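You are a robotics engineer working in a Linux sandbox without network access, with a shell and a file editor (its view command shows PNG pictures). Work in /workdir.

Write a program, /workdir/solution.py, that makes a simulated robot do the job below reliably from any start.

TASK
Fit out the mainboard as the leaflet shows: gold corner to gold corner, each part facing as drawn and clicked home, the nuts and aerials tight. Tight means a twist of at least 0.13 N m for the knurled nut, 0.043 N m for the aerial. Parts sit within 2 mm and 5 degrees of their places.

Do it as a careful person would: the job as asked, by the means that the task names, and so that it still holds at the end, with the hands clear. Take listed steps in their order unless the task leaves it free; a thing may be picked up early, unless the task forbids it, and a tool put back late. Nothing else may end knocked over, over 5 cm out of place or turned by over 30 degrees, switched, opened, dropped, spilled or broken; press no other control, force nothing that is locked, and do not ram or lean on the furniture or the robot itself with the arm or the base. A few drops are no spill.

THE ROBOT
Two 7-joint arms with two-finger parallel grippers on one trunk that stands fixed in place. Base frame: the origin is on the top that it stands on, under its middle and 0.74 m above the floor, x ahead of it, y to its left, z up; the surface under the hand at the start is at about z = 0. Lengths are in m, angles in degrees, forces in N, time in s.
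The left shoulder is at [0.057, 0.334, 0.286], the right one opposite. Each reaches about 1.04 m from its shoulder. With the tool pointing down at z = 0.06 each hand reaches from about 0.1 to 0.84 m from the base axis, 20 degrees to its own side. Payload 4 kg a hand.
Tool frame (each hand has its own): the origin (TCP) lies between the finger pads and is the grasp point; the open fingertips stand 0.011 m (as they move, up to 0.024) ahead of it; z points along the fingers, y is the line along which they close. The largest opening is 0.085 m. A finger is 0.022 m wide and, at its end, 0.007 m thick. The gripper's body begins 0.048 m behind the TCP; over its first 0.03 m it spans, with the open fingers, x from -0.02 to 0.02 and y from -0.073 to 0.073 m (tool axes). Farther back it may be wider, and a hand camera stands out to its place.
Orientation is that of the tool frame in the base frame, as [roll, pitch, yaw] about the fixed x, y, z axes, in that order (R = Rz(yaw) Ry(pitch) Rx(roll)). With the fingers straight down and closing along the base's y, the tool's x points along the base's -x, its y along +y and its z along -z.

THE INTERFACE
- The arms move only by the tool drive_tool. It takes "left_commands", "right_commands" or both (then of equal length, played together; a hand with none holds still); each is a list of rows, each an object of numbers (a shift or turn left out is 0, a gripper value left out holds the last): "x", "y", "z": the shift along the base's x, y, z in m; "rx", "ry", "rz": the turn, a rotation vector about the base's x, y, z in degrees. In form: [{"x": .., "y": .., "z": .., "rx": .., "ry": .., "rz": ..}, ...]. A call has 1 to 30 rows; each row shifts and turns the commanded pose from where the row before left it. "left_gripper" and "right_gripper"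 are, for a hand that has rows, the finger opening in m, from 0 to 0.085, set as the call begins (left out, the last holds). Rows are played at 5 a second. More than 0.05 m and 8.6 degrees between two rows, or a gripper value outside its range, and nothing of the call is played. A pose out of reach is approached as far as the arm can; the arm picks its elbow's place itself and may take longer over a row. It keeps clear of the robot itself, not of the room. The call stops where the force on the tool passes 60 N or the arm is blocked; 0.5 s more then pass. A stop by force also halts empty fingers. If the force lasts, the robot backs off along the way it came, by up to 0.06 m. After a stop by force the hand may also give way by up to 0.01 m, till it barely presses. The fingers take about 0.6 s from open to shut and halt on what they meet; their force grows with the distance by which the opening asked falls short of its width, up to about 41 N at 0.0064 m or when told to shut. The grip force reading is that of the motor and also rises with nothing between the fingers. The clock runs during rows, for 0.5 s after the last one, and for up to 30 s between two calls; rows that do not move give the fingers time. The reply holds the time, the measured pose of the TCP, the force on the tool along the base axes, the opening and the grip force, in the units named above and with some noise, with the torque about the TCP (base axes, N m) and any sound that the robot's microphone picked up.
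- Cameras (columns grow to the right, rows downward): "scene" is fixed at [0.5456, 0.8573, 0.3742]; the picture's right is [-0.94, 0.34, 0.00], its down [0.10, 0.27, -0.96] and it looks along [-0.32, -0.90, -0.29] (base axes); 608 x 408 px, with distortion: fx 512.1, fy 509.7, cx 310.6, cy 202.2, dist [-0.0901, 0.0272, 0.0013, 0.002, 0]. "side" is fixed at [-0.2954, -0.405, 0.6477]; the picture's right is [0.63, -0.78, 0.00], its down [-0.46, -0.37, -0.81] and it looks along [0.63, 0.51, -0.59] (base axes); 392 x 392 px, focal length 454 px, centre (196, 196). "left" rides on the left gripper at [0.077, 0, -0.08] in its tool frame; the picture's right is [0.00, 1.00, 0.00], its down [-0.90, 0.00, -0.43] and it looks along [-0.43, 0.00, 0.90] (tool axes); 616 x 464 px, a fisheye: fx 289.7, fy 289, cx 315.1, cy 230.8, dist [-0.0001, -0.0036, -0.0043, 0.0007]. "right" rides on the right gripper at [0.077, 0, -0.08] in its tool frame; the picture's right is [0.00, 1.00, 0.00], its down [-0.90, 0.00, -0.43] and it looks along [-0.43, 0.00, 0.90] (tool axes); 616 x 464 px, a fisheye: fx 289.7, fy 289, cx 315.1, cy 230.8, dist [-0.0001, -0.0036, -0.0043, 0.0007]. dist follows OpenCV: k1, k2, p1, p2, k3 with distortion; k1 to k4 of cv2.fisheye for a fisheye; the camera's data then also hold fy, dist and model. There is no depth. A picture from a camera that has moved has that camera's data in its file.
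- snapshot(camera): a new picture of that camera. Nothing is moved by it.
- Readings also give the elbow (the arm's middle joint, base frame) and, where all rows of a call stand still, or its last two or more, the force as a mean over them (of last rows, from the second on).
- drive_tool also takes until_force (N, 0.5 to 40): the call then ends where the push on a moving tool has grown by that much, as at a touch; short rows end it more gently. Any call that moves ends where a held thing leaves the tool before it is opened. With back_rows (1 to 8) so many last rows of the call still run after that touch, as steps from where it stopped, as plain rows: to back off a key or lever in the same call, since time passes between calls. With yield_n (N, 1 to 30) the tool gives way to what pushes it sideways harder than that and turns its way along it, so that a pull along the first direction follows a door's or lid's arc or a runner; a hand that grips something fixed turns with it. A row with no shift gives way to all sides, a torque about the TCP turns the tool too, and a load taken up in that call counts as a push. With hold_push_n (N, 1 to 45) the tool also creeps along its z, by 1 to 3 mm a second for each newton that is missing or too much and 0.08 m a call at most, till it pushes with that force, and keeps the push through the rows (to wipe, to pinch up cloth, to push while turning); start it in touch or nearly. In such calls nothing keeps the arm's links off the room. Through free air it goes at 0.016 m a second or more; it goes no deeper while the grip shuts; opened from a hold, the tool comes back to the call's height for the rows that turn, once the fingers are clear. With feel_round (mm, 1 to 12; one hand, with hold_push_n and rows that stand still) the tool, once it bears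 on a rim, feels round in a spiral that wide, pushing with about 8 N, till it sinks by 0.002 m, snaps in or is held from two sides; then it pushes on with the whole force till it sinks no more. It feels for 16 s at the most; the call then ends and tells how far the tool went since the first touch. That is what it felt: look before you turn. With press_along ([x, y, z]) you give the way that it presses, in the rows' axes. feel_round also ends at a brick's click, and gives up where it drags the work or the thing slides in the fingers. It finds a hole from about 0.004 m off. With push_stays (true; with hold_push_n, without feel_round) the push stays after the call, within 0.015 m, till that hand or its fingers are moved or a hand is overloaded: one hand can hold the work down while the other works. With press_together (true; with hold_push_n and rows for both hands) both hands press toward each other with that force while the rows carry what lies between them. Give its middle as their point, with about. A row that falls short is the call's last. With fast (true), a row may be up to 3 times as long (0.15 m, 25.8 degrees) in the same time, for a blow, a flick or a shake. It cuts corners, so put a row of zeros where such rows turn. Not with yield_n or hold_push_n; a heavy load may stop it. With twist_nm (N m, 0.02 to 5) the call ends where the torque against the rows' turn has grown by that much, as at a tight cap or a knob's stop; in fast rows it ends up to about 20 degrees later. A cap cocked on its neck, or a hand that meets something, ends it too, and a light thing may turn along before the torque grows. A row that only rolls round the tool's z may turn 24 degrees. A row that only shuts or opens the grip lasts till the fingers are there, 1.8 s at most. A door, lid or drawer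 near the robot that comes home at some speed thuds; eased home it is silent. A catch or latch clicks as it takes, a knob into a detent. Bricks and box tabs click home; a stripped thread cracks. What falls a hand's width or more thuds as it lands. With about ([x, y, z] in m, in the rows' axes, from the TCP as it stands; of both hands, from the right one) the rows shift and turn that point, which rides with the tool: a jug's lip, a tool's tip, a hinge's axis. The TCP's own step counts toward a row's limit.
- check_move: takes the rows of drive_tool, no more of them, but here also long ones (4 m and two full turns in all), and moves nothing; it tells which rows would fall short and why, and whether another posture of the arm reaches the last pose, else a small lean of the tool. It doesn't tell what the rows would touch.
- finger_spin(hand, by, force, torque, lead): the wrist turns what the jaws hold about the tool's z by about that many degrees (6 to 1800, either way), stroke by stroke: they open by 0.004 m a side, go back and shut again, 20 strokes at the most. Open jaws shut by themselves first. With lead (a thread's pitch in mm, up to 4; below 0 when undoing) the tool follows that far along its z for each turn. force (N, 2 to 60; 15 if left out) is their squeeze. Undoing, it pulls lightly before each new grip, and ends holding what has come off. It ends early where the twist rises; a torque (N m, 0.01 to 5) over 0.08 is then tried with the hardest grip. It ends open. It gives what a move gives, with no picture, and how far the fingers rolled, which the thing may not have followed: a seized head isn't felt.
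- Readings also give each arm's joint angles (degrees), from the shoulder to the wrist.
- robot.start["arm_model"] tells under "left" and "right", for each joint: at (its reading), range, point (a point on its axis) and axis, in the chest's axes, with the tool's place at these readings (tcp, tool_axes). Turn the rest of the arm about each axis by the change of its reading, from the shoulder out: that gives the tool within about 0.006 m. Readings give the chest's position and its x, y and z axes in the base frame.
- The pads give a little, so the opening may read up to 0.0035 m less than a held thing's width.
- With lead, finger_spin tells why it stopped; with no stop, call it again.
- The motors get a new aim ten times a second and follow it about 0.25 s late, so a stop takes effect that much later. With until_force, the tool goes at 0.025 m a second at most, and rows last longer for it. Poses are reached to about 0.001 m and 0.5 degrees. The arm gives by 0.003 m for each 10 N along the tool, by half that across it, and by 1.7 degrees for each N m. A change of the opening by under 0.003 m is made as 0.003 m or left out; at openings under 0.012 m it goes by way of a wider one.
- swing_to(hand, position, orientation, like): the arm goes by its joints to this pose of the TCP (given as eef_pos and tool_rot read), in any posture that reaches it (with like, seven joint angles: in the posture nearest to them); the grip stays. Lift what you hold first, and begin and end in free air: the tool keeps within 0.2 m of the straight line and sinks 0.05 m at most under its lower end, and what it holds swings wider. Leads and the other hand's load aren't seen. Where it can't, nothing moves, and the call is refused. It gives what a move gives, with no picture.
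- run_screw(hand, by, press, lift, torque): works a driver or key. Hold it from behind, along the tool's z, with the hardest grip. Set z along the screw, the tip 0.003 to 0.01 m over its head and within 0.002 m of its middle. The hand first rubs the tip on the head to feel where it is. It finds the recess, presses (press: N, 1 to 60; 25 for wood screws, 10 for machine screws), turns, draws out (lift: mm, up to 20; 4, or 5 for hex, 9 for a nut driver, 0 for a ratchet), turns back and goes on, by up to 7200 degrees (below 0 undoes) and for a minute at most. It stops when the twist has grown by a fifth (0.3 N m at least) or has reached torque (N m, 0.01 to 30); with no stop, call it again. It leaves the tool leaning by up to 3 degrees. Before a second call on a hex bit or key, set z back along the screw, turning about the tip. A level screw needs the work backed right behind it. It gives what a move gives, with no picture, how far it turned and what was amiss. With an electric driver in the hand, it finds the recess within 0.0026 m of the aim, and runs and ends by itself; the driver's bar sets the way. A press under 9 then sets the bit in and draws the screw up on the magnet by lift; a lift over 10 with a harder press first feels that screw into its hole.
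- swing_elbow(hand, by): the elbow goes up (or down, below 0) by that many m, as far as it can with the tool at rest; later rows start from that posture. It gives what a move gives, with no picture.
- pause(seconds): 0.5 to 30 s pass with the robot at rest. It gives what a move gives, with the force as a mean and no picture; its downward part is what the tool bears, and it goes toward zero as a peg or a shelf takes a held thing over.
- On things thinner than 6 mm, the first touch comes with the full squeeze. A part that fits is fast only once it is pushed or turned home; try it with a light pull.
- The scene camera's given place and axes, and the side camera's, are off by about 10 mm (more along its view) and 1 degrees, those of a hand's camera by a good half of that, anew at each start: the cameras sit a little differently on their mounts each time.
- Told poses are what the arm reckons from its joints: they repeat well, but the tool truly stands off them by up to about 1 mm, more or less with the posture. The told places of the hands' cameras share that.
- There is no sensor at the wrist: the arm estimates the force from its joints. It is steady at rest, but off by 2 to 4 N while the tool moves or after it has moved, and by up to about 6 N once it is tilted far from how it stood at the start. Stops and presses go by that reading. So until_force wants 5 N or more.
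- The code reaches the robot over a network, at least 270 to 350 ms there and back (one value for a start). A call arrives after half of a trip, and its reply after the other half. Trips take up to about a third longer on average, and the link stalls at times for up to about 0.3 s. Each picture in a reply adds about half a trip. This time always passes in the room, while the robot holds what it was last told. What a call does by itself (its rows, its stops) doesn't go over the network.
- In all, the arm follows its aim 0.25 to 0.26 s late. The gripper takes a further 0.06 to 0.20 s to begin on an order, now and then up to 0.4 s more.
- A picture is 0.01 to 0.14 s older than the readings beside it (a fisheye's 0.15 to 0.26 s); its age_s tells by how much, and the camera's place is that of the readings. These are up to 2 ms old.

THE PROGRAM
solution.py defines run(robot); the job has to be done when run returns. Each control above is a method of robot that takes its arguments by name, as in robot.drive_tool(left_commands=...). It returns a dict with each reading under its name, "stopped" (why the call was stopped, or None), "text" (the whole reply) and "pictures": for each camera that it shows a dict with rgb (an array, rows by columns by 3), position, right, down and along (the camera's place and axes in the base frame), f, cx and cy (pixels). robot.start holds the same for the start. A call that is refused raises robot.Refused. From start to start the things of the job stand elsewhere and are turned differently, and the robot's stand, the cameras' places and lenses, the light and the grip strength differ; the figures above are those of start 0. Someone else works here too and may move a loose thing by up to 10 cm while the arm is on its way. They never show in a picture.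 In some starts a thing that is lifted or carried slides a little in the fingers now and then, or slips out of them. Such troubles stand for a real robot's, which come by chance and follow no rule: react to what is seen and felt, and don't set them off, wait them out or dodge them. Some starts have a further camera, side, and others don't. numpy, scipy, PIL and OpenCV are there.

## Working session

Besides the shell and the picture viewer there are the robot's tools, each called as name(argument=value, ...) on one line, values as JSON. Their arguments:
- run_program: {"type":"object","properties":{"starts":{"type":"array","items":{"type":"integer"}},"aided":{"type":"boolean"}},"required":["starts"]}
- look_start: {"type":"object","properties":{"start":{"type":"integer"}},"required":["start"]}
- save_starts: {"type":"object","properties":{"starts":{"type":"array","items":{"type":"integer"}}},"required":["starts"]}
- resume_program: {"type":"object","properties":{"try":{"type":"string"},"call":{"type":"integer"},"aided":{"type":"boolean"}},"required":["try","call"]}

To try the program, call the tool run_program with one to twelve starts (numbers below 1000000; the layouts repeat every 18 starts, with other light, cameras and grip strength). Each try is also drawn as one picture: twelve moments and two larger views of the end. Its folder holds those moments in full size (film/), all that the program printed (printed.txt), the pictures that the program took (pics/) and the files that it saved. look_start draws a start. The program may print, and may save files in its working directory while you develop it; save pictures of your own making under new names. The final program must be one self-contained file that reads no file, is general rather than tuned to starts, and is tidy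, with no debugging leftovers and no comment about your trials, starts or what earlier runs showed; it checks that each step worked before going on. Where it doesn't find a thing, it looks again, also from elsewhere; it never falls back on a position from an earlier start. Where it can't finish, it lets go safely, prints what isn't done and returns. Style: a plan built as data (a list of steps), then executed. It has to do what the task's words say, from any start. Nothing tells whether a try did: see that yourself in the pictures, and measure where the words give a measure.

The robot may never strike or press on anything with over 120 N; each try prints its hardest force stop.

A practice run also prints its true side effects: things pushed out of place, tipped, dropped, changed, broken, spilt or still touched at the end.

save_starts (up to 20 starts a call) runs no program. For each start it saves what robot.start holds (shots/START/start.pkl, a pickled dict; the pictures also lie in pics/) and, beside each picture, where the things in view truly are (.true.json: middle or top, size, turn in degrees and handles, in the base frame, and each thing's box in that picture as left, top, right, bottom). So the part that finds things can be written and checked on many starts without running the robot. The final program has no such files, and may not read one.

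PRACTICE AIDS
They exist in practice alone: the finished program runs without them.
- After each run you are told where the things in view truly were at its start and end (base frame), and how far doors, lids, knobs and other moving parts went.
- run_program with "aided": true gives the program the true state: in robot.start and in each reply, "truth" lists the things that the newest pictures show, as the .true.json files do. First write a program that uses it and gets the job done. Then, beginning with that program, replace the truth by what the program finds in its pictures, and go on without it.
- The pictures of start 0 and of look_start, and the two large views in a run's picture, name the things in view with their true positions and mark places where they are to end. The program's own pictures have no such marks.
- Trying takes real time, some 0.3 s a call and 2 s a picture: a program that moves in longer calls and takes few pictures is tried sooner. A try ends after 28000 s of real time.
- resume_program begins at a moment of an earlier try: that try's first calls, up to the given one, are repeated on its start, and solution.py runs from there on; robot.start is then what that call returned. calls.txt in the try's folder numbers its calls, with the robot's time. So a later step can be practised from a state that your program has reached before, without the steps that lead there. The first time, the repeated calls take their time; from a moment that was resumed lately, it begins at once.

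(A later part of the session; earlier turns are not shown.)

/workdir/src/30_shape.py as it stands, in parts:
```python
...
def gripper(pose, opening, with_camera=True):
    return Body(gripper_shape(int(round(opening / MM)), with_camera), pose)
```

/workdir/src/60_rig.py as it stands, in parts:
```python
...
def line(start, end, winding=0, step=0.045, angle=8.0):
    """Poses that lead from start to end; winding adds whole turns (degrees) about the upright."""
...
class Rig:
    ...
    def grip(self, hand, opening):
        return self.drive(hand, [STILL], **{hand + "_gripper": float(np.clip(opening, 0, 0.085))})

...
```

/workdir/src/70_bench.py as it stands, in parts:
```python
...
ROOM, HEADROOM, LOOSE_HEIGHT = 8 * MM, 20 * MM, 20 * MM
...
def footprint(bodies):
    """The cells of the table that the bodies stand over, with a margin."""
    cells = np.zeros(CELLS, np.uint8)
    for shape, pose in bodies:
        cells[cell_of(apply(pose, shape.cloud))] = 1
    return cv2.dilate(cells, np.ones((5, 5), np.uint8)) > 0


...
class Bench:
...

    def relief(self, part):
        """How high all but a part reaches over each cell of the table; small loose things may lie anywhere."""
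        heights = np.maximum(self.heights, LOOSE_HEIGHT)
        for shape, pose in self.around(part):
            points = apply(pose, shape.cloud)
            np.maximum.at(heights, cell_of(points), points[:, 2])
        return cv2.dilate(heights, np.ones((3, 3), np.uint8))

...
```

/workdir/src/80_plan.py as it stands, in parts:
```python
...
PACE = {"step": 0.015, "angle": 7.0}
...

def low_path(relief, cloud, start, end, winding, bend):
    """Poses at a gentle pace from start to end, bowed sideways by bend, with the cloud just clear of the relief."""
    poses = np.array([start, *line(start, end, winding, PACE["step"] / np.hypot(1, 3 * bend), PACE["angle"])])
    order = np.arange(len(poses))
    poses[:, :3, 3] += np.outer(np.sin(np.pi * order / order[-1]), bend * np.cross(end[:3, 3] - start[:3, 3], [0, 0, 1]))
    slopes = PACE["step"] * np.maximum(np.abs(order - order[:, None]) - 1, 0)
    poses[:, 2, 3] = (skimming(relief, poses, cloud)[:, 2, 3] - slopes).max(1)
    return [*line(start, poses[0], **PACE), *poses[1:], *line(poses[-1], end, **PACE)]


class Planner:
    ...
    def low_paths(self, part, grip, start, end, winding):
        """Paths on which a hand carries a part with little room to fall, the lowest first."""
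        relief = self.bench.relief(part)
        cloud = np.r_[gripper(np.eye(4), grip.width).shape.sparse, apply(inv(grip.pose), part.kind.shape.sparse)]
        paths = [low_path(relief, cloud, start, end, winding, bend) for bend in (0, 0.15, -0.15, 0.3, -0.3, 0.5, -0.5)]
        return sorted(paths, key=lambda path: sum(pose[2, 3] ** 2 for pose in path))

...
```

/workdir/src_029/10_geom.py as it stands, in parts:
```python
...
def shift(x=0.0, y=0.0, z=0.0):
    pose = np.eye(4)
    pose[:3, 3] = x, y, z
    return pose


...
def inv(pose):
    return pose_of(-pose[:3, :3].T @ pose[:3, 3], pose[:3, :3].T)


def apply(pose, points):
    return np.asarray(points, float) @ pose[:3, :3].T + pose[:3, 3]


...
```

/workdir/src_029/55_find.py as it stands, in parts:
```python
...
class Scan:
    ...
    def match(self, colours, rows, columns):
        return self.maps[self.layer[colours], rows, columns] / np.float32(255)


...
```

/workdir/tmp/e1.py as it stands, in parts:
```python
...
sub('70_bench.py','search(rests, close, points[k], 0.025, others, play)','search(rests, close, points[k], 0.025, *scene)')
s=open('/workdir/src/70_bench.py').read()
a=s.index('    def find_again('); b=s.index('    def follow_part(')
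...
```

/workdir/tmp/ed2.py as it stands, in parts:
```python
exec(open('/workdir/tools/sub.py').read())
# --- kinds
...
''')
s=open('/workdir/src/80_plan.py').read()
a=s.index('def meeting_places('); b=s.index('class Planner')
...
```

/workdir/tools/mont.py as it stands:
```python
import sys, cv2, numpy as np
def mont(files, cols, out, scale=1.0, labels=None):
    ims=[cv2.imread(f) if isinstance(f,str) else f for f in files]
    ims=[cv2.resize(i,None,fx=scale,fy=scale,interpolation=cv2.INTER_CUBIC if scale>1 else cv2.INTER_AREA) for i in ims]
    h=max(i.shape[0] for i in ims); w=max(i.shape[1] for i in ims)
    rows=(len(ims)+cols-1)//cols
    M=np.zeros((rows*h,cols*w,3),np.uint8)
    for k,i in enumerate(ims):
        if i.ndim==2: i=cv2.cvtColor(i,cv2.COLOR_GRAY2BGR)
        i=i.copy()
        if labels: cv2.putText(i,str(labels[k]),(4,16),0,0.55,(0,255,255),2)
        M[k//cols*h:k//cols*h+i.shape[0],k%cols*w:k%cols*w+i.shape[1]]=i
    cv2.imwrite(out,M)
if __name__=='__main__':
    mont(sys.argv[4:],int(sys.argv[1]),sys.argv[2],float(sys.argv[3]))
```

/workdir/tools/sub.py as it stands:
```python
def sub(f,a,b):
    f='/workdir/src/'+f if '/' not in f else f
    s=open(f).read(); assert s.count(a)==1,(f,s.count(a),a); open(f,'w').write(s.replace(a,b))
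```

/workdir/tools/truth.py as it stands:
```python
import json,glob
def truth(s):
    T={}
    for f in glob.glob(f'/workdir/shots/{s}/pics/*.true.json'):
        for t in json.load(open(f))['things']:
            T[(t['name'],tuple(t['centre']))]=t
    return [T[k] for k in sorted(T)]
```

```bash
cd /workdir && cat src/90_job.py; cat tools/dev.py; cat tools/mk.sh
```

```text
# ---------------------------------------------------------------- the job

Step = namedtuple("Step", "kind seat action amount")

# In the leaflet's order: the kind of part, its seat on the board (mm), and how it goes home, with what
# force (N) or twist (N m).
PLAN = [
    Step("processor", (-62, 16, 22), "lay", 8),
    Step("heat sink", (-62, 16, 28), "lay", 8),
    Step("knurled nut", (-62, -42, 33), "screw", 0.18),
    Step("knurled nut", (-62, 74, 33), "screw", 0.18),
    Step("fan", (-62, 16, 60), "click", 22),
    Step("memory module", (0, 12, 20), "click", 30),
    Step("memory module", (25, 12, 20), "click", 30),
    Step("power module", (63, 35, 20), "click", 30),
    Step("graphics card", (-53.4, -79.45, 20), "click", 30),
    Step("drive", (110, 40, 10), "click", 30),
    Step("boot stick", (110, -55, 22), "click", 25),
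    Step("aerial", (-114, -12, 33.6), "screw", 0.06),
    Step("aerial", (-114, 62, 33.6), "screw", 0.06),
]

# Things that are easy to tell are looked for first; once known, they cannot be mistaken for the others.
SEARCH_ORDER = ("graphics card", "processor", "heat sink", "fan", "power module", "aerial", "memory module",
                "boot stick", "drive", "knurled nut")
ATTEMPTS = 7
IN_THE_FINGERS = 0.24


@dataclass
class Hold:
    """A part in a hand: the grip as last measured, the tool's pose then, and the aim (to fit, pass or move it)."""
    hand: str
    part: Part
    grip: Grip
    tool: np.ndarray
    aim: str


def clamped(tool, place, grip):
    """The grip that jaws get when they shut at a tool pose: they centre and square the part."""
    offset = pose_twist(inv(tool) @ place @ grip.pose) * [1, 0, 1, 0, 1, 0]
    return Grip(grip.pose @ inv(twist_pose(offset)), grip.width)


def slides(before, now):
    """How a part may have slid in the fingers (tool axes): downward, at any time between two poses of the tool."""
    first, last = (unit(-tool[2, :3] * [1, 0, 1]) for tool in (before, now))
    downs = [last] if first @ last > 0.96 else [last, unit(first + last), first]
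    return [np.zeros(3)] + [length * MM * down for down in downs for length in (3, 6, 9, 12, 16, -3)]


class Job:
    def __init__(self, robot):
        self.rig = Rig(robot)
        self.bench = Bench(self.rig, [Part(KINDS[name]) for name in SEARCH_ORDER for step in PLAN if step.kind == name])
        self.planner = Planner(self.bench)
        self.hold = None

    def parts_for(self, step):
        return [part for part in self.bench.parts if part.kind.name == step.kind and part.seat is None]

    def prepare(self):
        """Find the board and the parts. The stick looks alike from both sides; it is stored facing as the memory does."""
        self.bench.survey(CHANCE.uniform(0.24, 0.27))
        for part in self.bench.parts:
            self.bench.find(part)
        stored = {part.kind.name: part for part in self.bench.parts if part.holder}
        if {"boot stick", "memory module"} <= set(stored):
            stick = stored["boot stick"]
            if stick.pose[:3, 0] @ stored["memory module"].pose[:3, 0] < 0:
                stick.pose = stick.pose @ turn("z", 180)
                stick.holder = Body(stick.holder.shape, stick.holder.pose @ turn("z", 180))

    # ---- the part in the hand

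    def held_body(self):
        return Body(self.hold.part.kind.shape, self.rig.pose(self.hold.hand) @ inv(self.hold.grip.pose))

    def holds(self, hand, kind, grip):
        return max(grip.width - 3.5 * MM, (kind.shut + 1.2) * MM) < self.rig.width(hand) < grip.width + 1.7 * MM

    def check_hold(self):
        if not self.holds(self.hold.hand, self.hold.part.kind, self.hold.grip):
            raise Trouble("it is not in the fingers as it should be")

    def carry(self, target):
        """Take the held part to a pose of the tool, gently and low where the arm allows."""
        rig, hold = self.rig, self.hold
        start = rig.pose(hold.hand)
        winding, _ = rig.route(hold.hand, start, rig.joints(hold.hand), target)
        paths = self.planner.low_paths(hold.part, hold.grip, start, target, winding)
        path = next((path for path in paths if rig.can_follow(hold.hand, path)), over_the_top(start, target, winding, **PACE))
        trace("carry", len(path), [k for k, other in enumerate(paths) if other is path], np.array([pose[2, 3] for pose in path[::4]]) * 100)
        rig.follow(hold.hand, path)
        self.check_hold()

    def measure_grip(self, *other_views):
        """Take a view, and see in it and in any from the other hand how far the part has slid in the fingers."""
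        self.check_hold()
        hold, view = self.hold, self.rig.look(self.hold.hand)
        shape, pose = self.held_body()
        frame, options = view.tool @ shift(z=0.015), []
        for slide in slides(hold.tool, view.tool):
            slack = np.hypot([0.5, 0.2, 0.5, 0.3, 0.8, 0.3], np.r_[1.4 * np.abs(view.tool[2, :3]), 0, 0, 0])
            fit = refine(Body(shape, shift(*view.tool[:3, :3] @ slide) @ pose), [view], slack, (), (4, 2), frame)
            scores = [refine(Body(shape, fit.pose), [other], (1.5, 1.5, 1.5, 1, 1, 1), [view.fingers]).score for other in other_views]
            options.append((np.mean([fit.score, *scores]) - 0.03 * slide.any(), fit))
        score, fit = max(options, key=lambda option: option[0])
        trace("fit", f"held {score:.2f} {np.array([o[0] for o in options])[:7]} d{pose_twist(inv(frame) @ fit.pose @ inv(pose) @ frame) * np.repeat([1000, 57.3], 3)}", self.hold.part.kind, fit, view)
        if score < IN_THE_FINGERS:
            raise Trouble("it is not to be seen in the fingers as it should be")
        hold.grip, hold.tool = Grip(inv(fit.pose) @ view.tool, hold.grip.width), view.tool
        return view

    def let_go(self, hand, opening, back=0.05):
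        """Open the fingers and draw them back."""
        self.rig.grip(hand, max(opening, self.rig.width(hand)))
        self.rig.move(hand, self.rig.pose(hand) @ shift(z=-back), step=0.015)

    def close_on(self, way, kind):
        """Go in along the fingers to a grip on a part and shut them; gives the grip that they got."""
        rig, hand = self.rig, way.hand
        rig.settle(hand, way.pose @ shift(z=-0.032))
        rig.move(hand, way.pose, until_force=8)
        for depth in kind.depths if apart(rig.pose(hand), way.pose)[0] < 3 * MM else ():
            rig.settle(hand, way.pose @ shift_mm(z=depth))
            grip = clamped(rig.pose(hand), way.place, way.grip)
            rig.grip(hand, kind.shut * MM)
            if self.holds(hand, kind, grip):
                return grip
            if rig.width(hand) < grip.width:
                break
            rig.grip(hand, way.opening)
        self.planner.shun(way)
        self.let_go(hand, way.opening)
        raise Trouble("the fingers did not get it")

    def first_reachable(self, hand, ways):
        for way in ways[:8]:
            if self.rig.can_visit(hand, [way.pose]):
                return way
        raise Trouble("it cannot be taken there with this grip")

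    # ---- picking up, passing on, setting down

    def choose(self, step):
        """The best pick that the arm can carry out, with the hand brought over it."""
        seat, parts = shift_mm(*step.seat), self.parts_for(step)
        for part in parts:
            if part.pose is None:
                self.bench.find_again(part, seat)
        picks = by_cost(pick for part in parts if part.pose is not None for pick in self.planner.picks(part, seat))
        for pick in picks[:10]:
            trace("pick", step.kind, f"{pick.cost:.1f} {pick.way.cost:.1f}", pick.way.hand, round(pick.way.opening * 1000), pick.way.pose[:3, 3], pick.way.pose[:3, 2], pick.aim)
            self.rig.clear_way(pick.way.hand)
            if self.rig.get_ready(pick.way.hand, [way.pose for way in (pick.way, pick.then) if way]):
                return pick
        found = [part for part in parts if part.pose is not None]
        for part in found:
            part.lose(middle_of(part.body))
        raise Trouble("no hand can take it" if found else "it is not to be found")

    def pick_up(self, step):
        _, part, way, aim, _ = self.choose(step)
        rig, hand = self.rig, way.hand
        part.pose = way.place
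        rig.grip(hand, way.opening)
        rig.travel(hand, way.pose @ shift(z=-0.05))
        there = self.bench.follow_part(part, rig.look(hand))
        way = way._replace(place=part.pose)
        part.lose(middle_of(part.body))
        if not there:
            raise Trouble("it is no longer where it was")
        self.hold = Hold(hand, part, self.close_on(way, part.kind), way.pose, aim)
        if not self.in_seat(step):
            rig.move(hand, raised(rig.pose(hand), 0.03), step=0.006)
            self.check_hold()

    def hand_over(self, step):
        rig, hold = self.rig, self.hold
        giver, taker, kind = hold.hand, OTHER[hold.hand], hold.part.kind
        fitting = self.planner.fitting_grips(taker, hold.part, shift_mm(*step.seat))
        spots = self.planner.open_spots(0.03, rig.pose(giver)[:3, 3])
        for _, way, spin in self.planner.meetings(giver, hold.part, hold.grip, fitting, spots)[:12]:
            trace("meeting", f"{_:.1f}", way.place[:3, 3], way.pose[:3, 2], (way.place @ turn("z", -spin) @ hold.grip.pose)[:3, 2])
            if rig.can_visit(giver, [way.place @ turn("z", -spin) @ hold.grip.pose]):
                break
        else:
            raise Trouble("the hands cannot meet")
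        hold.grip = Grip(turn("z", -spin) @ hold.grip.pose, hold.grip.width)
        self.carry(way.place @ hold.grip.pose)
        rig.grip(taker, way.opening)
        rig.swing_over(taker, way.pose @ shift(z=-0.12))
        for distance in (0.12, 0.05):
            rig.follow(taker, line(rig.pose(taker), way.pose @ shift(z=-distance)))
        view = rig.look(taker)
        own_view = self.measure_grip(view)
        fit = refine(self.held_body(), [view, own_view], (1.5, 1.5, 1.5, 1, 1, 1), [own_view.fingers])
        trace("fit", f"taker {(middle_of(Body(kind.shape, fit.pose)) - middle_of(self.held_body())) * 1000}", kind, fit, view)
        self.hold = Hold(taker, hold.part, self.close_on(way._replace(place=fit.pose), kind), way.pose, "fit")
        self.let_go(giver, hold.grip.width + TO_LET_GO[0], 0.1)
        rig.clear_way(taker)

    def set_down(self):
        rig, hold = self.rig, self.hold
        way = self.first_reachable(hold.hand, self.planner.set_downs(hold.hand, hold.part, hold.grip, rig.pose(hold.hand)[:3, 3]))
        self.carry(raised(way.pose, 0.05))
        with suppress(Trouble):
            self.measure_grip()
        self.check_hold()
        way = way._replace(grip=hold.grip)
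        rig.settle(hold.hand, raised(way.pose, 0.03))
        rig.move(hold.hand, raised(way.pose, -4 * MM), step=0.002, until_force=5)
        hold.part.pose, self.hold = hold.part.kind.levelled(self.held_body().pose), None
        self.let_go(hold.hand, way.opening)

    # ---- fitting

    def in_seat(self, step):
        """Whether the held part is already in its seat's mouth."""
        kind, seat = self.hold.part.kind, self.bench.board @ shift_mm(*step.seat)
        offsets = [pose_twist(inv(place) @ self.held_body().pose) for place in kind.alike(seat)]
        return any(np.linalg.norm(offset[:2]) < 2 * MM and offset[2] < (kind.rim - 1) * MM and np.linalg.norm(offset[3:]) < 0.3
                   for offset in offsets)

    def line_up(self, step):
        """Bring the held part just over its seat; gives the way that it is to go on."""
        rig, hold = self.rig, self.hold
        hand, rim = hold.hand, hold.part.kind.rim * MM
        ways = self.planner.seatings(hand, hold.part, shift_mm(*step.seat), [hold.grip])
        if ways and self.in_seat(step):
            return min(ways, key=lambda way: apart(way.pose, rig.pose(hand))[1])
        way = self.first_reachable(hand, ways)
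        seat = inv(self.bench.board) @ way.place
        self.carry(raised(way.pose, rim + 0.04))
        for height in (0.012, 0.004):
            view = self.measure_grip()
            if not self.bench.follow_board([view], [self.held_body()]):
                raise Trouble("the board is no longer where it was")
            rig.settle(hand, raised(self.bench.board @ seat @ hold.grip.pose, rim + height))
        return way._replace(place=self.bench.board @ seat, grip=hold.grip)

    def gap(self, way):
        """How far the held part stands over its seat (mm)."""
        return (self.rig.pose(way.hand)[2, 3] - way.pose[2, 3]) / MM

    def heard_snap(self):
        return "snap" in self.rig.reading["text"].partition("heard:")[2]

    def press(self, way, force, **options):
        self.rig.drive(way.hand, [STILL] * (5 if options else 10), hold_push_n=force, press_along=[0, 0, -1], **options)
        trace("gap", round(self.gap(way), 1))
        return self.heard_snap()

    def lower(self, way):
        """Lower the part until it bears; again if that is on the rim and the tool has strayed from its line."""
        rig, rim = self.rig, self.hold.part.kind.rim
        for attempt in range(4):
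            if attempt:
                rig.move(way.hand, raised(way.pose, (rim + 3) * MM), step=0.004)
            rig.move(way.hand, raised(way.pose, -3 * MM), step=0.002, until_force=6)
            stray = np.linalg.norm((rig.pose(way.hand) - way.pose)[:2, 3])
            trace("gap", round(self.gap(way), 1), f"({stray * 1000:.1f})")
            if self.heard_snap() or self.gap(way) < rim - 3.3 or stray < 0.6 * MM:
                break

    def enter(self, step, way):
        """Lower the part, and feel for the way in if it bears on the rim; tells whether it snapped."""
        self.lower(way)
        if self.heard_snap() or self.gap(way) < self.hold.part.kind.rim - 2:
            return self.heard_snap()
        return self.press(way, step.amount if step.action == "click" else 10, feel_round=4)

    def lay(self, step, way):
        if self.hold.part.kind.rim < 4:
            self.lower(way)
            return self.gap(way) < 1
        self.enter(step, way)
        return self.gap(way) < 2.5

    def click(self, step, way):
        return self.enter(step, way) or self.press(way, step.amount) or self.press(way, step.amount + 5, feel_round=4)

    def screw(self, step, way):
        self.enter(step, way)
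        if self.gap(way) > self.hold.part.kind.rim - 1:
            return False
        stops = 0
        for _ in range(8):
            text = self.rig.call("finger_spin", hand=way.hand, by=1080, force=15, torque=step.amount, lead=1.0)["text"]
            trace("gap", round(self.gap(way), 1))
            stops = stops + 1 if "rose to the torque" in text else 0
            if stops == 2:
                return True
            if "nothing" in text:
                break
        raise Trouble("it does not get tight")

    def fit(self, step):
        rig, bench, hold = self.rig, self.bench, self.hold
        for _ in range(3):
            way = self.line_up(step)
            if getattr(self, step.action)(step, way):
                break
            rig.move(hold.hand, raised(rig.pose(hold.hand), 0.025), step=0.005)
        else:
            self.planner.shun(way)
            raise Trouble("it does not go home")
        self.hold, hold.part.seat = None, inv(bench.board) @ way.place
        self.let_go(hold.hand, way.opening)
        views = [rig.look(hold.hand)]
        bench.follow_board(views)
        if not bench.shows_seated(hold.part, views) and not bench.shows_seated(hold.part, bench.look_at(way.place[:3, 3], 2, 0.14)):
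            hold.part.lose(way.place[:3, 3])
            raise Trouble("it does not sit as it should")

    # ---- going through the steps

    def regroup(self):
        """After a mishap: set down what is still held, get the hands clear, and look at the board again."""
        rig, hold = self.rig, self.hold
        if hold and not self.holds(hold.hand, hold.part.kind, hold.grip):
            hold.part.lose(middle_of(self.held_body()))
            self.hold = None
            self.let_go(hold.hand, hold.grip.width + TO_LET_GO[0])
        elif hold:
            rig.clear_way(hold.hand)
            self.set_down()
        self.bench.check_board()

    def advance(self, step):
        """Do the next thing that a step needs; tells whether that has finished it."""
        if self.hold is None:
            self.pick_up(step)
        elif self.hold.aim == "pass":
            self.hand_over(step)
        elif self.hold.aim == "move":
            self.set_down()
        else:
            self.fit(step)
            return True
        return False

    def carry_out(self, step):
        trace("step", step)
        for attempt in range(ATTEMPTS):
            try:
                if not self.bench.overview:
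                    self.prepare()
                elif attempt:
                    self.regroup()
                if any(self.advance(step) for _ in range(6)):
                    return True
            except Trouble as trouble:
                print(f"{step.kind}: {trouble}")
                trace("trouble", trouble)
        return False

    def finish(self):
        """Put down what is still held, and take the hands clear."""
        for action in (self.regroup,) * 2 * bool(self.hold) + tuple(partial(self.rig.park, hand) for hand in HANDS):
            with suppress(Trouble):
                action()


def run(robot):
    job = Job(robot)
    undone = list(itertools.dropwhile(job.carry_out, PLAN))
    job.finish()
    print("Not done: " + ", ".join(step.kind for step in undone) if undone else "All parts are fitted.")


# ================= development harness
import pickle as _pk, time as _time
np.set_printoptions(precision=2, suppress=True, linewidth=190)
_LOG = open('log.txt', 'a')
_N = [0]
def log(*a):
    print(*a, file=_LOG, flush=True)
_look = Rig.look
def _dev_look(self, hand):
    self.call("pause", seconds=0.5)
    reply = self.robot.snapshot(camera=hand); picture = reply["pictures"][hand]
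    view = View(self.eyes[hand], picture, self.pose(hand)[:3, 3], self.width(hand))
    view.number = _N[0]; _N[0] += 1; view.truth = reply.get("truth")
    _pk.dump(dict(pic=picture, hand=hand, truth=reply.get('truth'), mount=self.eyes[hand].mount, rd={k: v for k, v in self.reading.items() if k not in ('pictures', 'truth')}), open(f'v{view.number:03d}.pkl', 'wb'))
    log(f'  look {view.number} {hand}')
    return view
Rig.look = _dev_look
_call = Rig.call
def _dev_call(self, control, **a):
    r = _call(self, control, **a)
    hand = a.get('hand') or next((h for h in HANDS if h + '_commands' in a), None)
    if hand:
        t = [l[:170] for l in r["text"].split("\n") if not l.startswith(("left_", "right_", "chest", "clock", "truth")) and "joints allow" not in l]
        opts = {k: v for k, v in a.items() if 'commands' not in k and k not in ('hand', 'position', 'orientation', 'like')}
        log(f"    {r['clock']:.0f} {control[:5]} {hand[0]} n{len(a.get(hand + '_commands', ()))} {opts or ''} p{(np.array(r[hand + '_eef_pos']) * 1000).round(1)} q{np.round(r[hand + '_joint angles']).astype(int)} Fz{r[hand + '_contact_force'][2]} w{r[hand + '_gripper_width'] * 1000:.1f}", '|'.join(t).replace("the force on the tool changed by as much as was asked; the commanded pose now lies on the row's line, as far along as the tool got", "UF"))
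    return r
Rig.call = _dev_call
_KN={'processor':'processor','heat sink':'heat sink','knurled nut':'knurled nut','small fan':'fan','memory module':'memory module','power module':'power module','graphics card':'graphics card','boot stick':'boot stick','solid-state drive':'drive','aerial':'aerial'}
def _err(kind, pose, view):
    m = apply(pose, kind.shape.middle)
    ts = [t for t in getattr(view, 'truth', None) or () if _KN.get(t['name']) == kind.name]
    if not ts: return f'at {(m*1000).round(1)}'
    t = min(ts, key=lambda t: np.linalg.norm(m - t['centre']))
    return f"at {(m*1000).round(0)} err {((m - t['centre'])*1000).round(1)} yaw {(yaw_of(pose) - t['yaw'] + 180) % 360 - 180:.0f} tilt {np.degrees(np.arccos(np.clip(pose[2,2],-1,1))):.0f}/{t['tilt']}"
def trace(what, *a):
    if what == 'find':
        kind, guess, sightings, views = a
        s = sightings[0] if sightings else None
        log(f"FIND {kind.name} v{[v.number for v in views]} guess {guess.rank:.2f}" if guess else f"FIND {kind.name} v{[v.number for v in views]}", f"close {s.rank:.2f} o{s.fit.outline:.2f} c{s.fit.colour:.2f} {_err(kind, s.fit.pose, views[-1])}" if s else 'none')
    elif what == 'fit':
        tag, kind, fit, view = a
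        log(f"FIT {tag} {kind.name} v{view.number} s{fit.score:.2f} o{fit.outline:.2f} c{fit.colour:.2f} {_err(kind, fit.pose, view)}")
    else:
        log(what.upper(), *a)
#!/bin/bash
cd /workdir; cat src/*.py tools/dev.py "$@" > solution.py; python3 -c "import ast;ast.parse(open('solution.py').read())" && wc -l solution.py; python3 -m pyflakes solution.py 2>/dev/null | head
```

```bash
cd /workdir && cat tools/lib.py tmp/p6.py; ls runs | tail -30; ls shots | head -50; df -h /workdir | tail -1
```

```text
import glob,pickle,sys,time
sys.path.insert(0,'/workdir/tools')
from mont import mont
for _f in sorted(glob.glob('/workdir/src/*.py')): exec(compile(open(_f).read(),_f,'exec'))
np.set_printoptions(precision=2,suppress=True,linewidth=190)
CAL8={'right':np.array([-2.8315,-4.7833,-2.6204,-4.4176,6.6179,2.6875])/1000,'left':np.array([5.2659,3.846,10.6876,-0.6184,8.8816,-4.9653])/1000}
OFF8={'right':np.array([1.448,-1.018,-.334])/1000,'left':np.array([.154,.53,.03])/1000}
B8=shift(0.317,-0.003)@turn('z',-93.03)@shift_mm(-0.6,-0.15)
_eyes={}
def view8(f,h):
    d=pickle.load(open('/workdir/runs/'+f+'.pkl','rb')); pic=d['pic']; rd=d['rd']
    if h not in _eyes: _eyes[h]=Eye(pic); _eyes[h].mount=NOMINAL_MOUNT@twist_pose(CAL8[h])
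    if h+'_eef_pos' in rd: p=rd[h+'_eef_pos']; w=rd[h+'_gripper_width']
    else: p=np.array(pic['position'])-OFF8[h]-np.array([pic['right'],pic['down'],pic['along']]).T@NOMINAL_MOUNT[:3,:3].T@NOMINAL_MOUNT[:3,3]; w=.085
    v=View(_eyes[h],pic,p,w); v.rgb=pic['rgb']; v.rd=rd; return v
def draw(v,bodies,others=(),size=None,at=None,zoom=2,gam=0.75,cols=((0,255,0),(255,0,255),(0,255,255),(255,255,0))):
    im=(255*(v.rgb[...,::-1]/255)**gam).astype(np.uint8); H,W=im.shape[:2]
    if size is None: x0,y0,w,h=0,0,W,H
    else:
        c=v.pixels(middle_of(bodies[0]) if at is None else np.array(at)); w,h=size if hasattr(size,'__len__') else (size,size)
        x0=int(np.clip(c[0]-w/2,0,W-w)); y0=int(np.clip(c[1]-h/2,0,H-h))
    im=cv2.resize(im[y0:y0+h,x0:x0+w],None,fx=zoom,fy=zoom,interpolation=cv2.INTER_CUBIC)
    for k,b in enumerate(bodies):
        keep=v.fingers
        if b is v.fingers: v.fingers=Body(b.shape,shift(9,9,9))
        e=edge_candidates(v,b,[o for o in [*bodies,*others] if o is not b],2); v.fingers=keep
        if e is None: continue
        for p in (v.pixels(e[0])-[x0,y0]+.5)*zoom-.5: cv2.circle(im,(int(round(p[0]*8)),int(round(p[1]*8))),7,cols[k%len(cols)],-1,cv2.LINE_AA,3)
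    return im
from truth import truth
import os
def rundir(s): return sorted(glob.glob(f'/workdir/runs/*_start{s}'))[-1]
def load(d,numbers=None,cal=True):
    "views of a run folder; mounts from cal file if there"
    eyes={}; out=[]
    files=sorted(glob.glob(d+'/v*.pkl')) if numbers is None else [f'{d}/v{n:03d}.pkl' for n in numbers]
    for f in files:
        r=pickle.load(open(f,'rb')); h=r['hand']
        if h not in eyes: eyes[h]=Eye(r['pic'])
        eyes[h].mount=r['mount']
        v=View(eyes[h],r['pic'],r['rd'][h+'_eef_pos'],r['rd'][h+'_gripper_width']); v.rgb=r['pic']['rgb']; v.rd=r['rd']; v.hand=h; v.truth=r['truth']; v.number=int(f[-7:-4]); out.append(v)
    if cal and os.path.exists(d+'/cal.pkl'):
        c=pickle.load(open(d+'/cal.pkl','rb'))
        for h in eyes: eyes[h].mount=c[h][0]
    return out
def sdir(s): return glob.glob(f'/workdir/runs/01[789]_start{s}')[0]
def tw(T): return pose_twist(T)*np.repeat([1000,180/np.pi],3)
SH={'processor':'PROCESSOR','heat sink':'HEAT_SINK','knurled nut':'NUT','small fan':'FAN','memory module':'MEMORY','power module':'POWER_MODULE','graphics card':'CARD','boot stick':'STICK','solid-state drive':'DRIVE','aerial':'AERIAL'}
def true_bodies(s,things=None):
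    out=[]
    for t in things or truth(s%18):
        if t['name'] not in SH: continue
        S=globals()[SH[t['name']]]; c=np.array(t['centre'])
        if t['tilt']<45: R=[turn('z',t['yaw'])]
        elif S is NUT: R=[turn('z',t['yaw']+a)@turn('y',90) for a in (0,90,180,270)]
        else: R=[turn('z',t['yaw']+a)@turn('y',90) for a in (0,90,180,270)]
        out.append((t['name'],[Body(S,shift(*c)@r@shift(*-S.middle)) for r in R]))
    return out
KN={'processor':'processor','heat sink':'heat sink','knurled nut':'knurled nut','small fan':'fan','memory module':'memory module','power module':'power module','graphics card':'graphics card','boot stick':'boot stick','solid-state drive':'drive','aerial':'aerial'}
src=open('/workdir/tmp/p3.py').read().split("if __name__")[0]; exec(src)
ims=[]
for s in map(int,sys.argv[1:]):
    b=bench_of(s); pl=Planner(b); out=[]; t=time.time(); paths=[]; rel0=None
    for st in PLAN:
        seat=shift_mm(*st.seat)
        ps=by_cost(k for p in b.parts if p.kind.name==st.kind and p.pose is not None for k in pl.picks(p,seat))
        if not ps: out.append(st.kind[:4]+' NONE'); continue
        k=ps[0]; w=k.way; part=k.part; part.pose=None; grip=w.grip; start=raised(w.pose,0.03); then=k.then; txt=f"{st.kind[:2]} {k.aim[0]}{w.hand[0]}{k.cost:.1f}"
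        if st.kind=='knurled nut' and rel0 is None: rel0=b.relief(part)
        if k.aim=='pass':
            fitting=pl.fitting_grips(OTHER[w.hand],part,seat)
            m=pl.meetings(w.hand,part,grip,fitting,pl.open_spots(0.03,w.pose[:3,3]))[0]
            g=Grip(turn('z',-m.spin)@grip.pose,grip.width)
            paths.append(pl.low_paths(part,g,start,m.way.place@g.pose,0)[0]); txt+=f" M{(m.way.place[:3,3]*100).round().astype(int)}"
            grip=m.way.grip; start=m.way.pose; then=fitting[grip]
        paths.append(pl.low_paths(part,grip,start,raised(then.pose,0.045),0)[0])
        low=[apply(p@inv(grip.pose),part.kind.shape.corners)[:,2].min() for p in paths[-1]]
        out.append(txt+f" h{np.mean(low)*100:.0f}/{np.max(low)*100:.0f}"); part.seat=seat
    print(s%18,' | '.join(out),f'{time.time()-t:.0f}s',flush=True)
    im=cv2.resize(cv2.applyColorMap(np.uint8(np.clip(rel0/0.15,0,1)*255),cv2.COLORMAP_BONE),None,fx=4,fy=4,interpolation=cv2.INTER_NEAREST)
    for i,p in enumerate(paths):
        cv2.polylines(im,[np.int32([((q[:2,3]-CORNER)/CELL*4+2)[::-1] for q in p])],False,[int(x) for x in cv2.applyColorMap(np.uint8([[i*16]]),cv2.COLORMAP_HSV)[0,0]],1,cv2.LINE_AA)
    ims.append(im[80:400,160:660][::-1,::-1])
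cv2.imwrite('tmp/a.png',np.vstack([np.hstack(ims[i:i+2]) for i in range(0,len(ims),2)]))
020_start44
020_start49
020_start54321
021_start54
021_start55
021_start57
021_start64
022_start21
022_start22
022_start8
023_start18
023_start21
023_start22
023_start8
024_start18
024_start19
024_start20
024_start21
024_start22
024_start8
025_start8
026_start8
027_start8
029_start10
029_start19
029_start5
029_start6
029_start7
029_start9
030_start9
0
1
10
11
12
13
14
15
16
17
2
3
4
5
6
7
8
9
/dev/vda        252G  5.9G   76G   8% /
```

View /workdir/tmp/a.png

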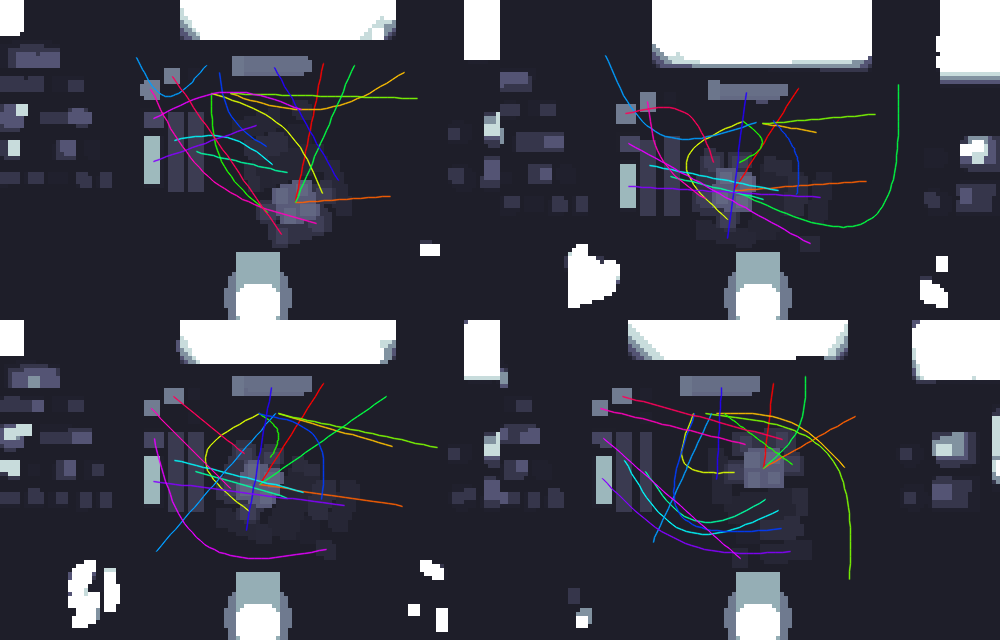

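View /workdir/start0/pics/000_scene.png

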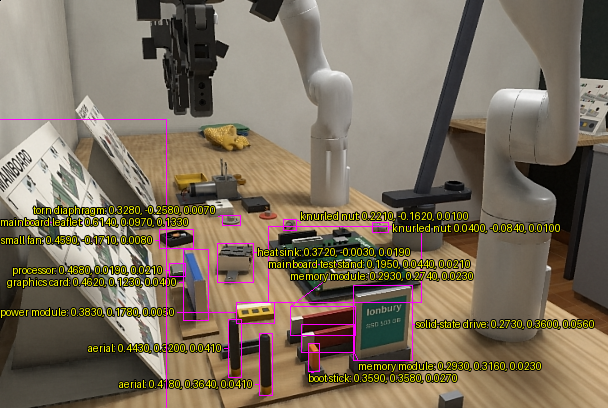

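```bash
cd /workdir && cat tools/sub.py && cat > tmp/ed3.py <<'EOF'
exec(open('/workdir/tools/sub.py').read())
sub('src/80_plan.py', '''def low_path(relief, cloud, start, end, winding, bend):
    """Poses at a gentle pace from start to end, bowed sideways by bend, with the cloud just clear of the relief."""
    poses = np.array([start, *line(start, end, winding, PACE["step"] / np.hypot(1, 3 * bend), PACE["angle"])])
    order = np.arange(len(poses))
    poses[:, :3, 3] += np.outer(np.sin(np.pi * order / order[-1]), bend * np.cross(end[:3, 3] - start[:3, 3], [0, 0, 1]))
''', '''def low_path(relief, cloud, start, end, winding, bend, delay):
    """Poses at a gentle pace from start to end with the cloud just clear of the relief.

    The path bows sideways by bend, and turns only after delay; both are fractions of the way."""
    way, step = (end - start)[:3, 3], PACE["step"] / np.hypot(1, 3 * bend)
    via = shift(*delay * way) @ start
    poses = np.array([start, *line(start, via, step=step), *line(via, end, winding, step, PACE["angle"])])
    order, done = np.arange(len(poses)), (poses - start)[:, :3, 3] @ way / (way @ way + 1e-9)
    poses[:, :3, 3] += np.outer(np.sin(np.pi * done), bend * np.cross(way, [0, 0, 1]))
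''')
sub('src/80_plan.py', '''        relief = self.bench.relief(part)
        cloud = np.r_[gripper(np.eye(4), grip.width).shape.sparse, apply(inv(grip.pose), part.kind.shape.sparse)]
        paths = [low_path(relief, cloud, start, end, winding, bend) for bend in (0, 0.15, -0.15, 0.3, -0.3, 0.5, -0.5)]
''', '''        hand = gripper(start, grip.width)
        relief = self.bench.relief(part, hand)
        cloud = np.r_[hand.shape.sparse, apply(inv(grip.pose), part.kind.shape.sparse)]
        paths = [low_path(relief, cloud, start, end, winding, bend, delay)
                 for bend in (0, 0.15, -0.15, 0.3, -0.3, 0.5, -0.5) for delay in (0, 0.3)]
''')
sub('src/70_bench.py', '''    def relief(self, part):
        """How high all but a part reaches over each cell of the table; small loose things may lie anywhere."""
        heights = np.maximum(self.heights, LOOSE_HEIGHT)
''', '''    def relief(self, part, *hands):
        """How high all but a part reaches over each cell: small loose things may lie anywhere, tall ones not at a hand."""
        heights = np.where(footprint(hands), LOOSE_HEIGHT, np.maximum(self.heights, LOOSE_HEIGHT))
''')
EOF
python3 tmp/ed3.py && cat tmp/p3.py | head -40 && python3 tmp/p6.py 19 23 28 25
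```

```text
def sub(f,a,b):
    f='/workdir/src/'+f if '/' not in f else f
    s=open(f).read(); assert s.count(a)==1,(f,s.count(a),a); open(f,'w').write(s.replace(a,b))
exec(open('/workdir/tools/lib.py').read())
def trace(*a): pass
PO=pickle.load(open('tmp/poses.pkl','rb'))
class R: pass
def bench_of(s):
    d=sdir(s); robot=R(); robot.start=pickle.load(open(f'/workdir/shots/{s%18}/start.pkl','rb')); rig=Rig(robot); b=Bench(rig,[])
    b.board=pickle.load(open(d+'/cal.pkl','rb'))['left'][1]; b.overview=load(d)
    for n,P in PO[s]:
        K=KINDS[KN[n]]; p=Part(K,K.levelled(P))
        if n=='power module': p.pose=search(K.rests[:1],b.overview,middle_of(p.body),0.02,[Body(BOARD,b.board)])[0].fit.pose; p.pose=K.levelled(p.pose)
        if K.rests[0].holder: p.holder=Body(K.rests[0].holder,p.pose)
        b.parts.append(p)
    b.chart(); return b
if __name__=='__main__':
  for s in map(int,sys.argv[1:]):
    b=bench_of(s); pl=Planner(b); out=[]; t=time.time()
    for st in PLAN:
      for rep in range(3):
        ps=by_cost(k for p in b.parts if p.kind.name==st.kind and p.pose is not None for k in pl.picks(p,shift_mm(*st.seat)))
        if not ps: out.append(st.kind[:4]+' NONE'); break
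        k=ps[0]; w=k.way; lean=np.degrees(np.arccos(min(1,-w.pose[2,2])))
        out.append(f"{st.kind[:2]} {dict(fit='',move='MOVE')[k.aim]+w.hand[0] if k.aim!='pass' else w.hand[0].upper()}{w.cost:.1f}+{k.cost-w.cost-dict(fit=0,move=12).get(k.aim,5):.1f}{f'/{lean:.0f}' if lean>3 else ''}{f'w{w.grip.width*1000:.0f}' if st.kind[0]=='p' and st.kind[1]=='o' else ''}")
        if k.aim=='move': k.part.pose=k.then.place; out.append(str(k.then.place[:2,3])); continue
        k.part.pose=None; k.part.seat=shift_mm(*st.seat); break
    print(s%18,' '.join(out),f'{time.time()-t:.0f}s',flush=True)
1 pr fr2.4 h5/7 | he fl3.7 h6/7 | kn pr7.9 M[41  6  7] h6/8 | kn pr7.1 M[41  6  7] h6/8 | fa fr1.0 h6/11 | me fl1.3 h5/7 | me fl9.3 h5/7 | po pl6.6 M[47 10  7] h5/7 | gr fr1.9 h6/7 | dr fl1.5 h4/6 | bo fl0.9 h6/10 | ae fl1.2 h6/9 | ae fl0.7 h6/8 39s
5 pr fr2.3 h5/7 | he fl2.5 h5/7 | kn pr7.6 M[34  0  9] h6/8 | kn pr7.1 M[34  0  8] h5/8 | fa fr0.8 h5/10 | me fr2.4 h8/9 | me fl8.8 h7/9 | po pl7.1 M[34  0  7] h4/6 | gr fl0.9 h7/9 | dr fr3.7 h7/9 | bo fl2.9 h6/9 | ae fl0.9 h5/8 | ae fl0.2 h5/8 38s
10 pr fr2.0 h5/7 | he fl3.2 h5/7 | kn pr7.5 M[41 -3  7] h6/8 | kn pr8.0 M[41 -3  7] h5/8 | fa fr0.2 h6/11 | me fl1.3 h7/9 | me fr9.3 h7/9 | po pr9.0 M[41 -3  6] h5/7 | gr fl0.9 h7/9 | dr fl2.9 h7/9 | bo fl1.6 h4/7 | ae fl0.0 h5/8 | ae fl0.0 h5/8 32s
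7 pr fr1.6 h5/7 | he fr0.0 h5/7 | kn pr7.4 M[41 10  7] h5/8 | kn pl9.6 M[41 10  7] h6/8 | fa fr1.4 h6/10 | me fl2.4 h4/6 | me fl11.5 h5/6 | po pr9.4 M[41 10  6] h4/6 | gr fl0.3 h4/6 | dr fl3.0 h4/5 | bo fl1.8 h8/17 | ae fl0.0 h6/11 | ae fl0.2 h5/8 38s
```

```bash
cd /workdir && grep -h "FIT held" runs/029_*/log.txt | awk '{print}' | python3 -c "
import sys,re
import numpy as np
for l in sys.stdin:
    m=re.match(r'FIT held ([\d.]+) \[(.*?)\] d\[(.*?)\] (.*?) v(\d+).*err \[(.*?)\]',l)
    if not m: print('??',l[:150]); continue
    sc=np.array(m[2].split(),float); best=float(m[1]); d=np.array(m[3].split(),float); e=np.array(m[6].split(),float)
    if best-sc[0]>0.001 or np.abs(e).max()>1.8 or best<0.4 : print(m[4][:8],m[5],best,sc,d.round(1),e)
"; grep -c "FIT held" runs/029_*/log.txt
```

```text
knurled  62 0.37 [0.37 0.35 0.18 0.16 0.15 0.12 0.34] [ 0.  -0.   0.2 -0.  -0.2  0. ] [-0.4  0.5 -0.8]
knurled  99 0.38 [0.38 0.34 0.19 0.26 0.25 0.16 0.31] [-2.2  0.1 -3.8 -0.  -0.1 -0. ] [-2.6  0.5  4.2]
knurled  100 0.43 [0.38 0.26 0.43 0.42 0.28 0.16 0.36] [ 0.2 -0.1  7.1  0.  -0.   0. ] [-1.9  0.5 -2.8]
knurled  117 0.39 [0.39 0.36 0.17 0.22 0.2  0.17 0.33] [-0.  -0.1  0.2  0.  -0.2  0. ] [ 0.4 -0.7  0.5]
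fan 132 0.37 [0.37 0.34 0.23 0.21 0.22 0.26 0.32] [-0.1 -0.1  0.4  0.1 -0.1 -0.2] [0.2 0.1 0.2]
fan 134 0.39 [0.39 0.36 0.25 0.24 0.25 0.24 0.36] [ 0.2 -0.1 -0.2 -0.   0.  -0.1] [-0.5  0.6  0.7]
fan 136 0.39 [0.39 0.35 0.21 0.2  0.25 0.26 0.37] [ 0.3 -0.  -0.4 -0.  -0.  -0. ] [0.  0.4 0.2]
fan 151 0.39 [0.39 0.33 0.18 0.14 0.19 0.2  0.18] [ 0.3  0.2 -0.3 -0.  -0.4  0.1] [0.7 0.3 0.4]
fan 152 0.39 [0.39 0.36 0.2  0.13 0.13 0.14 0.18] [0.  0.1 0.2 0.  0.2 0. ] [0.6 1.1 0.6]
fan 153 0.37 [0.37 0.18 0.14 0.14 0.17 0.13 0.35] [-0.2  0.1 -1.4  0.1 -0.2 -0.1] [1.2 0.3 0.2]
fan 154 0.35 [0.35 0.31 0.17 0.14 0.14 0.16 0.19] [0.  0.1 0.3 0.1 0.1 0. ] [ 0.5 -0.  -0.5]
fan 181 0.39 [0.39 0.33 0.19 0.13 0.19 0.18 0.28] [ 0.3  0.2 -0.3 -0.  -0.6  0.1] [0.8 0.9 0. ]
fan 184 0.39 [0.39 0.35 0.18 0.13 0.13 0.18 0.19] [ 0.   0.1  0.2  0.  -0.   0. ] [0.9 1.3 0. ]
fan 185 0.38 [0.38 0.19 0.13 0.13 0.17 0.17 0.36] [-0.2  0.1 -0.  -0.   0.   0. ] [ 1.4  0.4 -1.1]
fan 186 0.37 [0.37 0.31 0.19 0.13 0.16 0.18 0.3 ] [ 0.1  0.  -1.2 -0.  -1.6  0.1] [1.1 0.1 0.3]
knurled  61 0.32 [0.32 0.29 0.11 0.13 0.16 0.12 0.27] [-0.1  0.2  0.3 -0.1 -0.1 -0. ] [ 0.4 -0.8 -0.1]
knurled  62 0.37 [0.37 0.34 0.15 0.21 0.21 0.18 0.32] [-0.1  0.1  0.1 -0.1 -0.3 -0. ] [ 0.3 -0.6 -0.5]
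knurled  67 0.39 [0.39 0.37 0.1  0.12 0.12 0.06 0.31] [-0.2  0.1  0.4 -0.  -0.3 -0. ] [ 0.2 -0.5 -0.9]
knurled  68 0.36 [0.36 0.33 0.12 0.15 0.16 0.14 0.31] [-0.2  0.1  0.2 -0.  -0.2 -0. ] [-0.4 -0.  -0.8]
fan 71 0.52 [0.28 0.5  0.52 0.47 0.24 0.22 0.26] [-0.4  0.1  5.6  0.   0.6  0. ] [-1.1  0.2  1. ]
power mo 93 0.45 [0.45 0.36 0.36 0.37 0.35 0.3  0.43] [-0.2  0.2 -0.9  0.1 -0.2  0.1] [-0.3 -1.9 -0. ]
power mo 94 0.45 [0.45 0.37 0.36 0.37 0.34 0.33 0.42] [ 0.   0.1 -0.3  0.1 -0.2 -0. ] [-0.3 -2.   0.1]
graphics 97 0.61 [0.61 0.58 0.56 0.49 0.44 0.37 0.51] [ 0.2  0.3  1.2  0.2 -0.7  0.2] [-1.   0.  -2.1]
graphics 98 0.64 [0.64 0.59 0.56 0.48 0.38 0.36 0.57] [ 0.3  0.1  0.2  0.1 -0.2 -0.1] [-0.3  0.2 -2.7]
drive 101 0.54 [0.49 0.49 0.54 0.51 0.5  0.47 0.44] [-0.1  0.3  6.4  0.1  0.1  0.2] [-0.1 -0.8 -0.8]
knurled  53 0.38 [0.38 0.35 0.12 0.12 0.11 0.06 0.18] [ 0.1  0.   1.  -0.  -0.  -0. ] [-0.4 -0.3 -0.8]
knurled  54 0.33 [0.33 0.3  0.1  0.12 0.12 0.12 0.29] [-0.1  0.1  0.1 -0.  -0.1 -0. ] [-0.4  0.3 -0.7]
power mo 79 0.61 [0.61 0.26 0.36 0.13 0.16 0.13 0.39] [-1.   0.2  0.4  0.   1.  -0.2] [-0.2  2.   0.4]
knurled  54 0.34 [0.34 0.31 0.16 0.15 0.16 0.15 0.32] [-0. -0.  0. -0. -0.  0.] [ 0.7  1.  -0.7]
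graphics 90 0.6 [0.58 0.54 0.5  0.49 0.45 0.44 0.6 ] [ 0.1  0.  -0.6 -0.   0.1 -0. ] [ 0.3  0.4 -0.4]
aerial 101 0.35 [0.35 0.25 0.27 0.26 0.26 0.2  0.32] [-0.3  0.1 -0.9 -0.  -0.6 -0. ] [ 1.8  0.3 -0.1]
aerial 102 0.38 [0.38 0.33 0.28 0.29 0.29 0.26 0.35] [-0.1  0.1 -0.4 -0.   0.1 -0. ] [1.2 0.1 0.6]
aerial 106 0.38 [0.38 0.34 0.27 0.26 0.26 0.25 0.31] [-0.1  0.  -0.2  0.1  0.  -0. ] [0.8 0.6 0.4]
processo 43 0.21 [0.21 0.16 0.15 0.16 0.15 0.14 0.14] [ 0.2 -0.1  0.7  0.   0.1 -0. ] [-148.2    5.8   45.9]
processo 44 0.16 [0.09 0.06 0.07 0.13 0.16 0.16 0.07] [ 0.  -0.1 14.3  0.  -0.  -0.1] [ 5.5  2.2 36.2]
runs/029_start10/log.txt:56
runs/029_start19/log.txt:29
runs/029_start5/log.txt:29
runs/029_start6/log.txt:29
runs/029_start7/log.txt:29
runs/029_start9/log.txt:2
```

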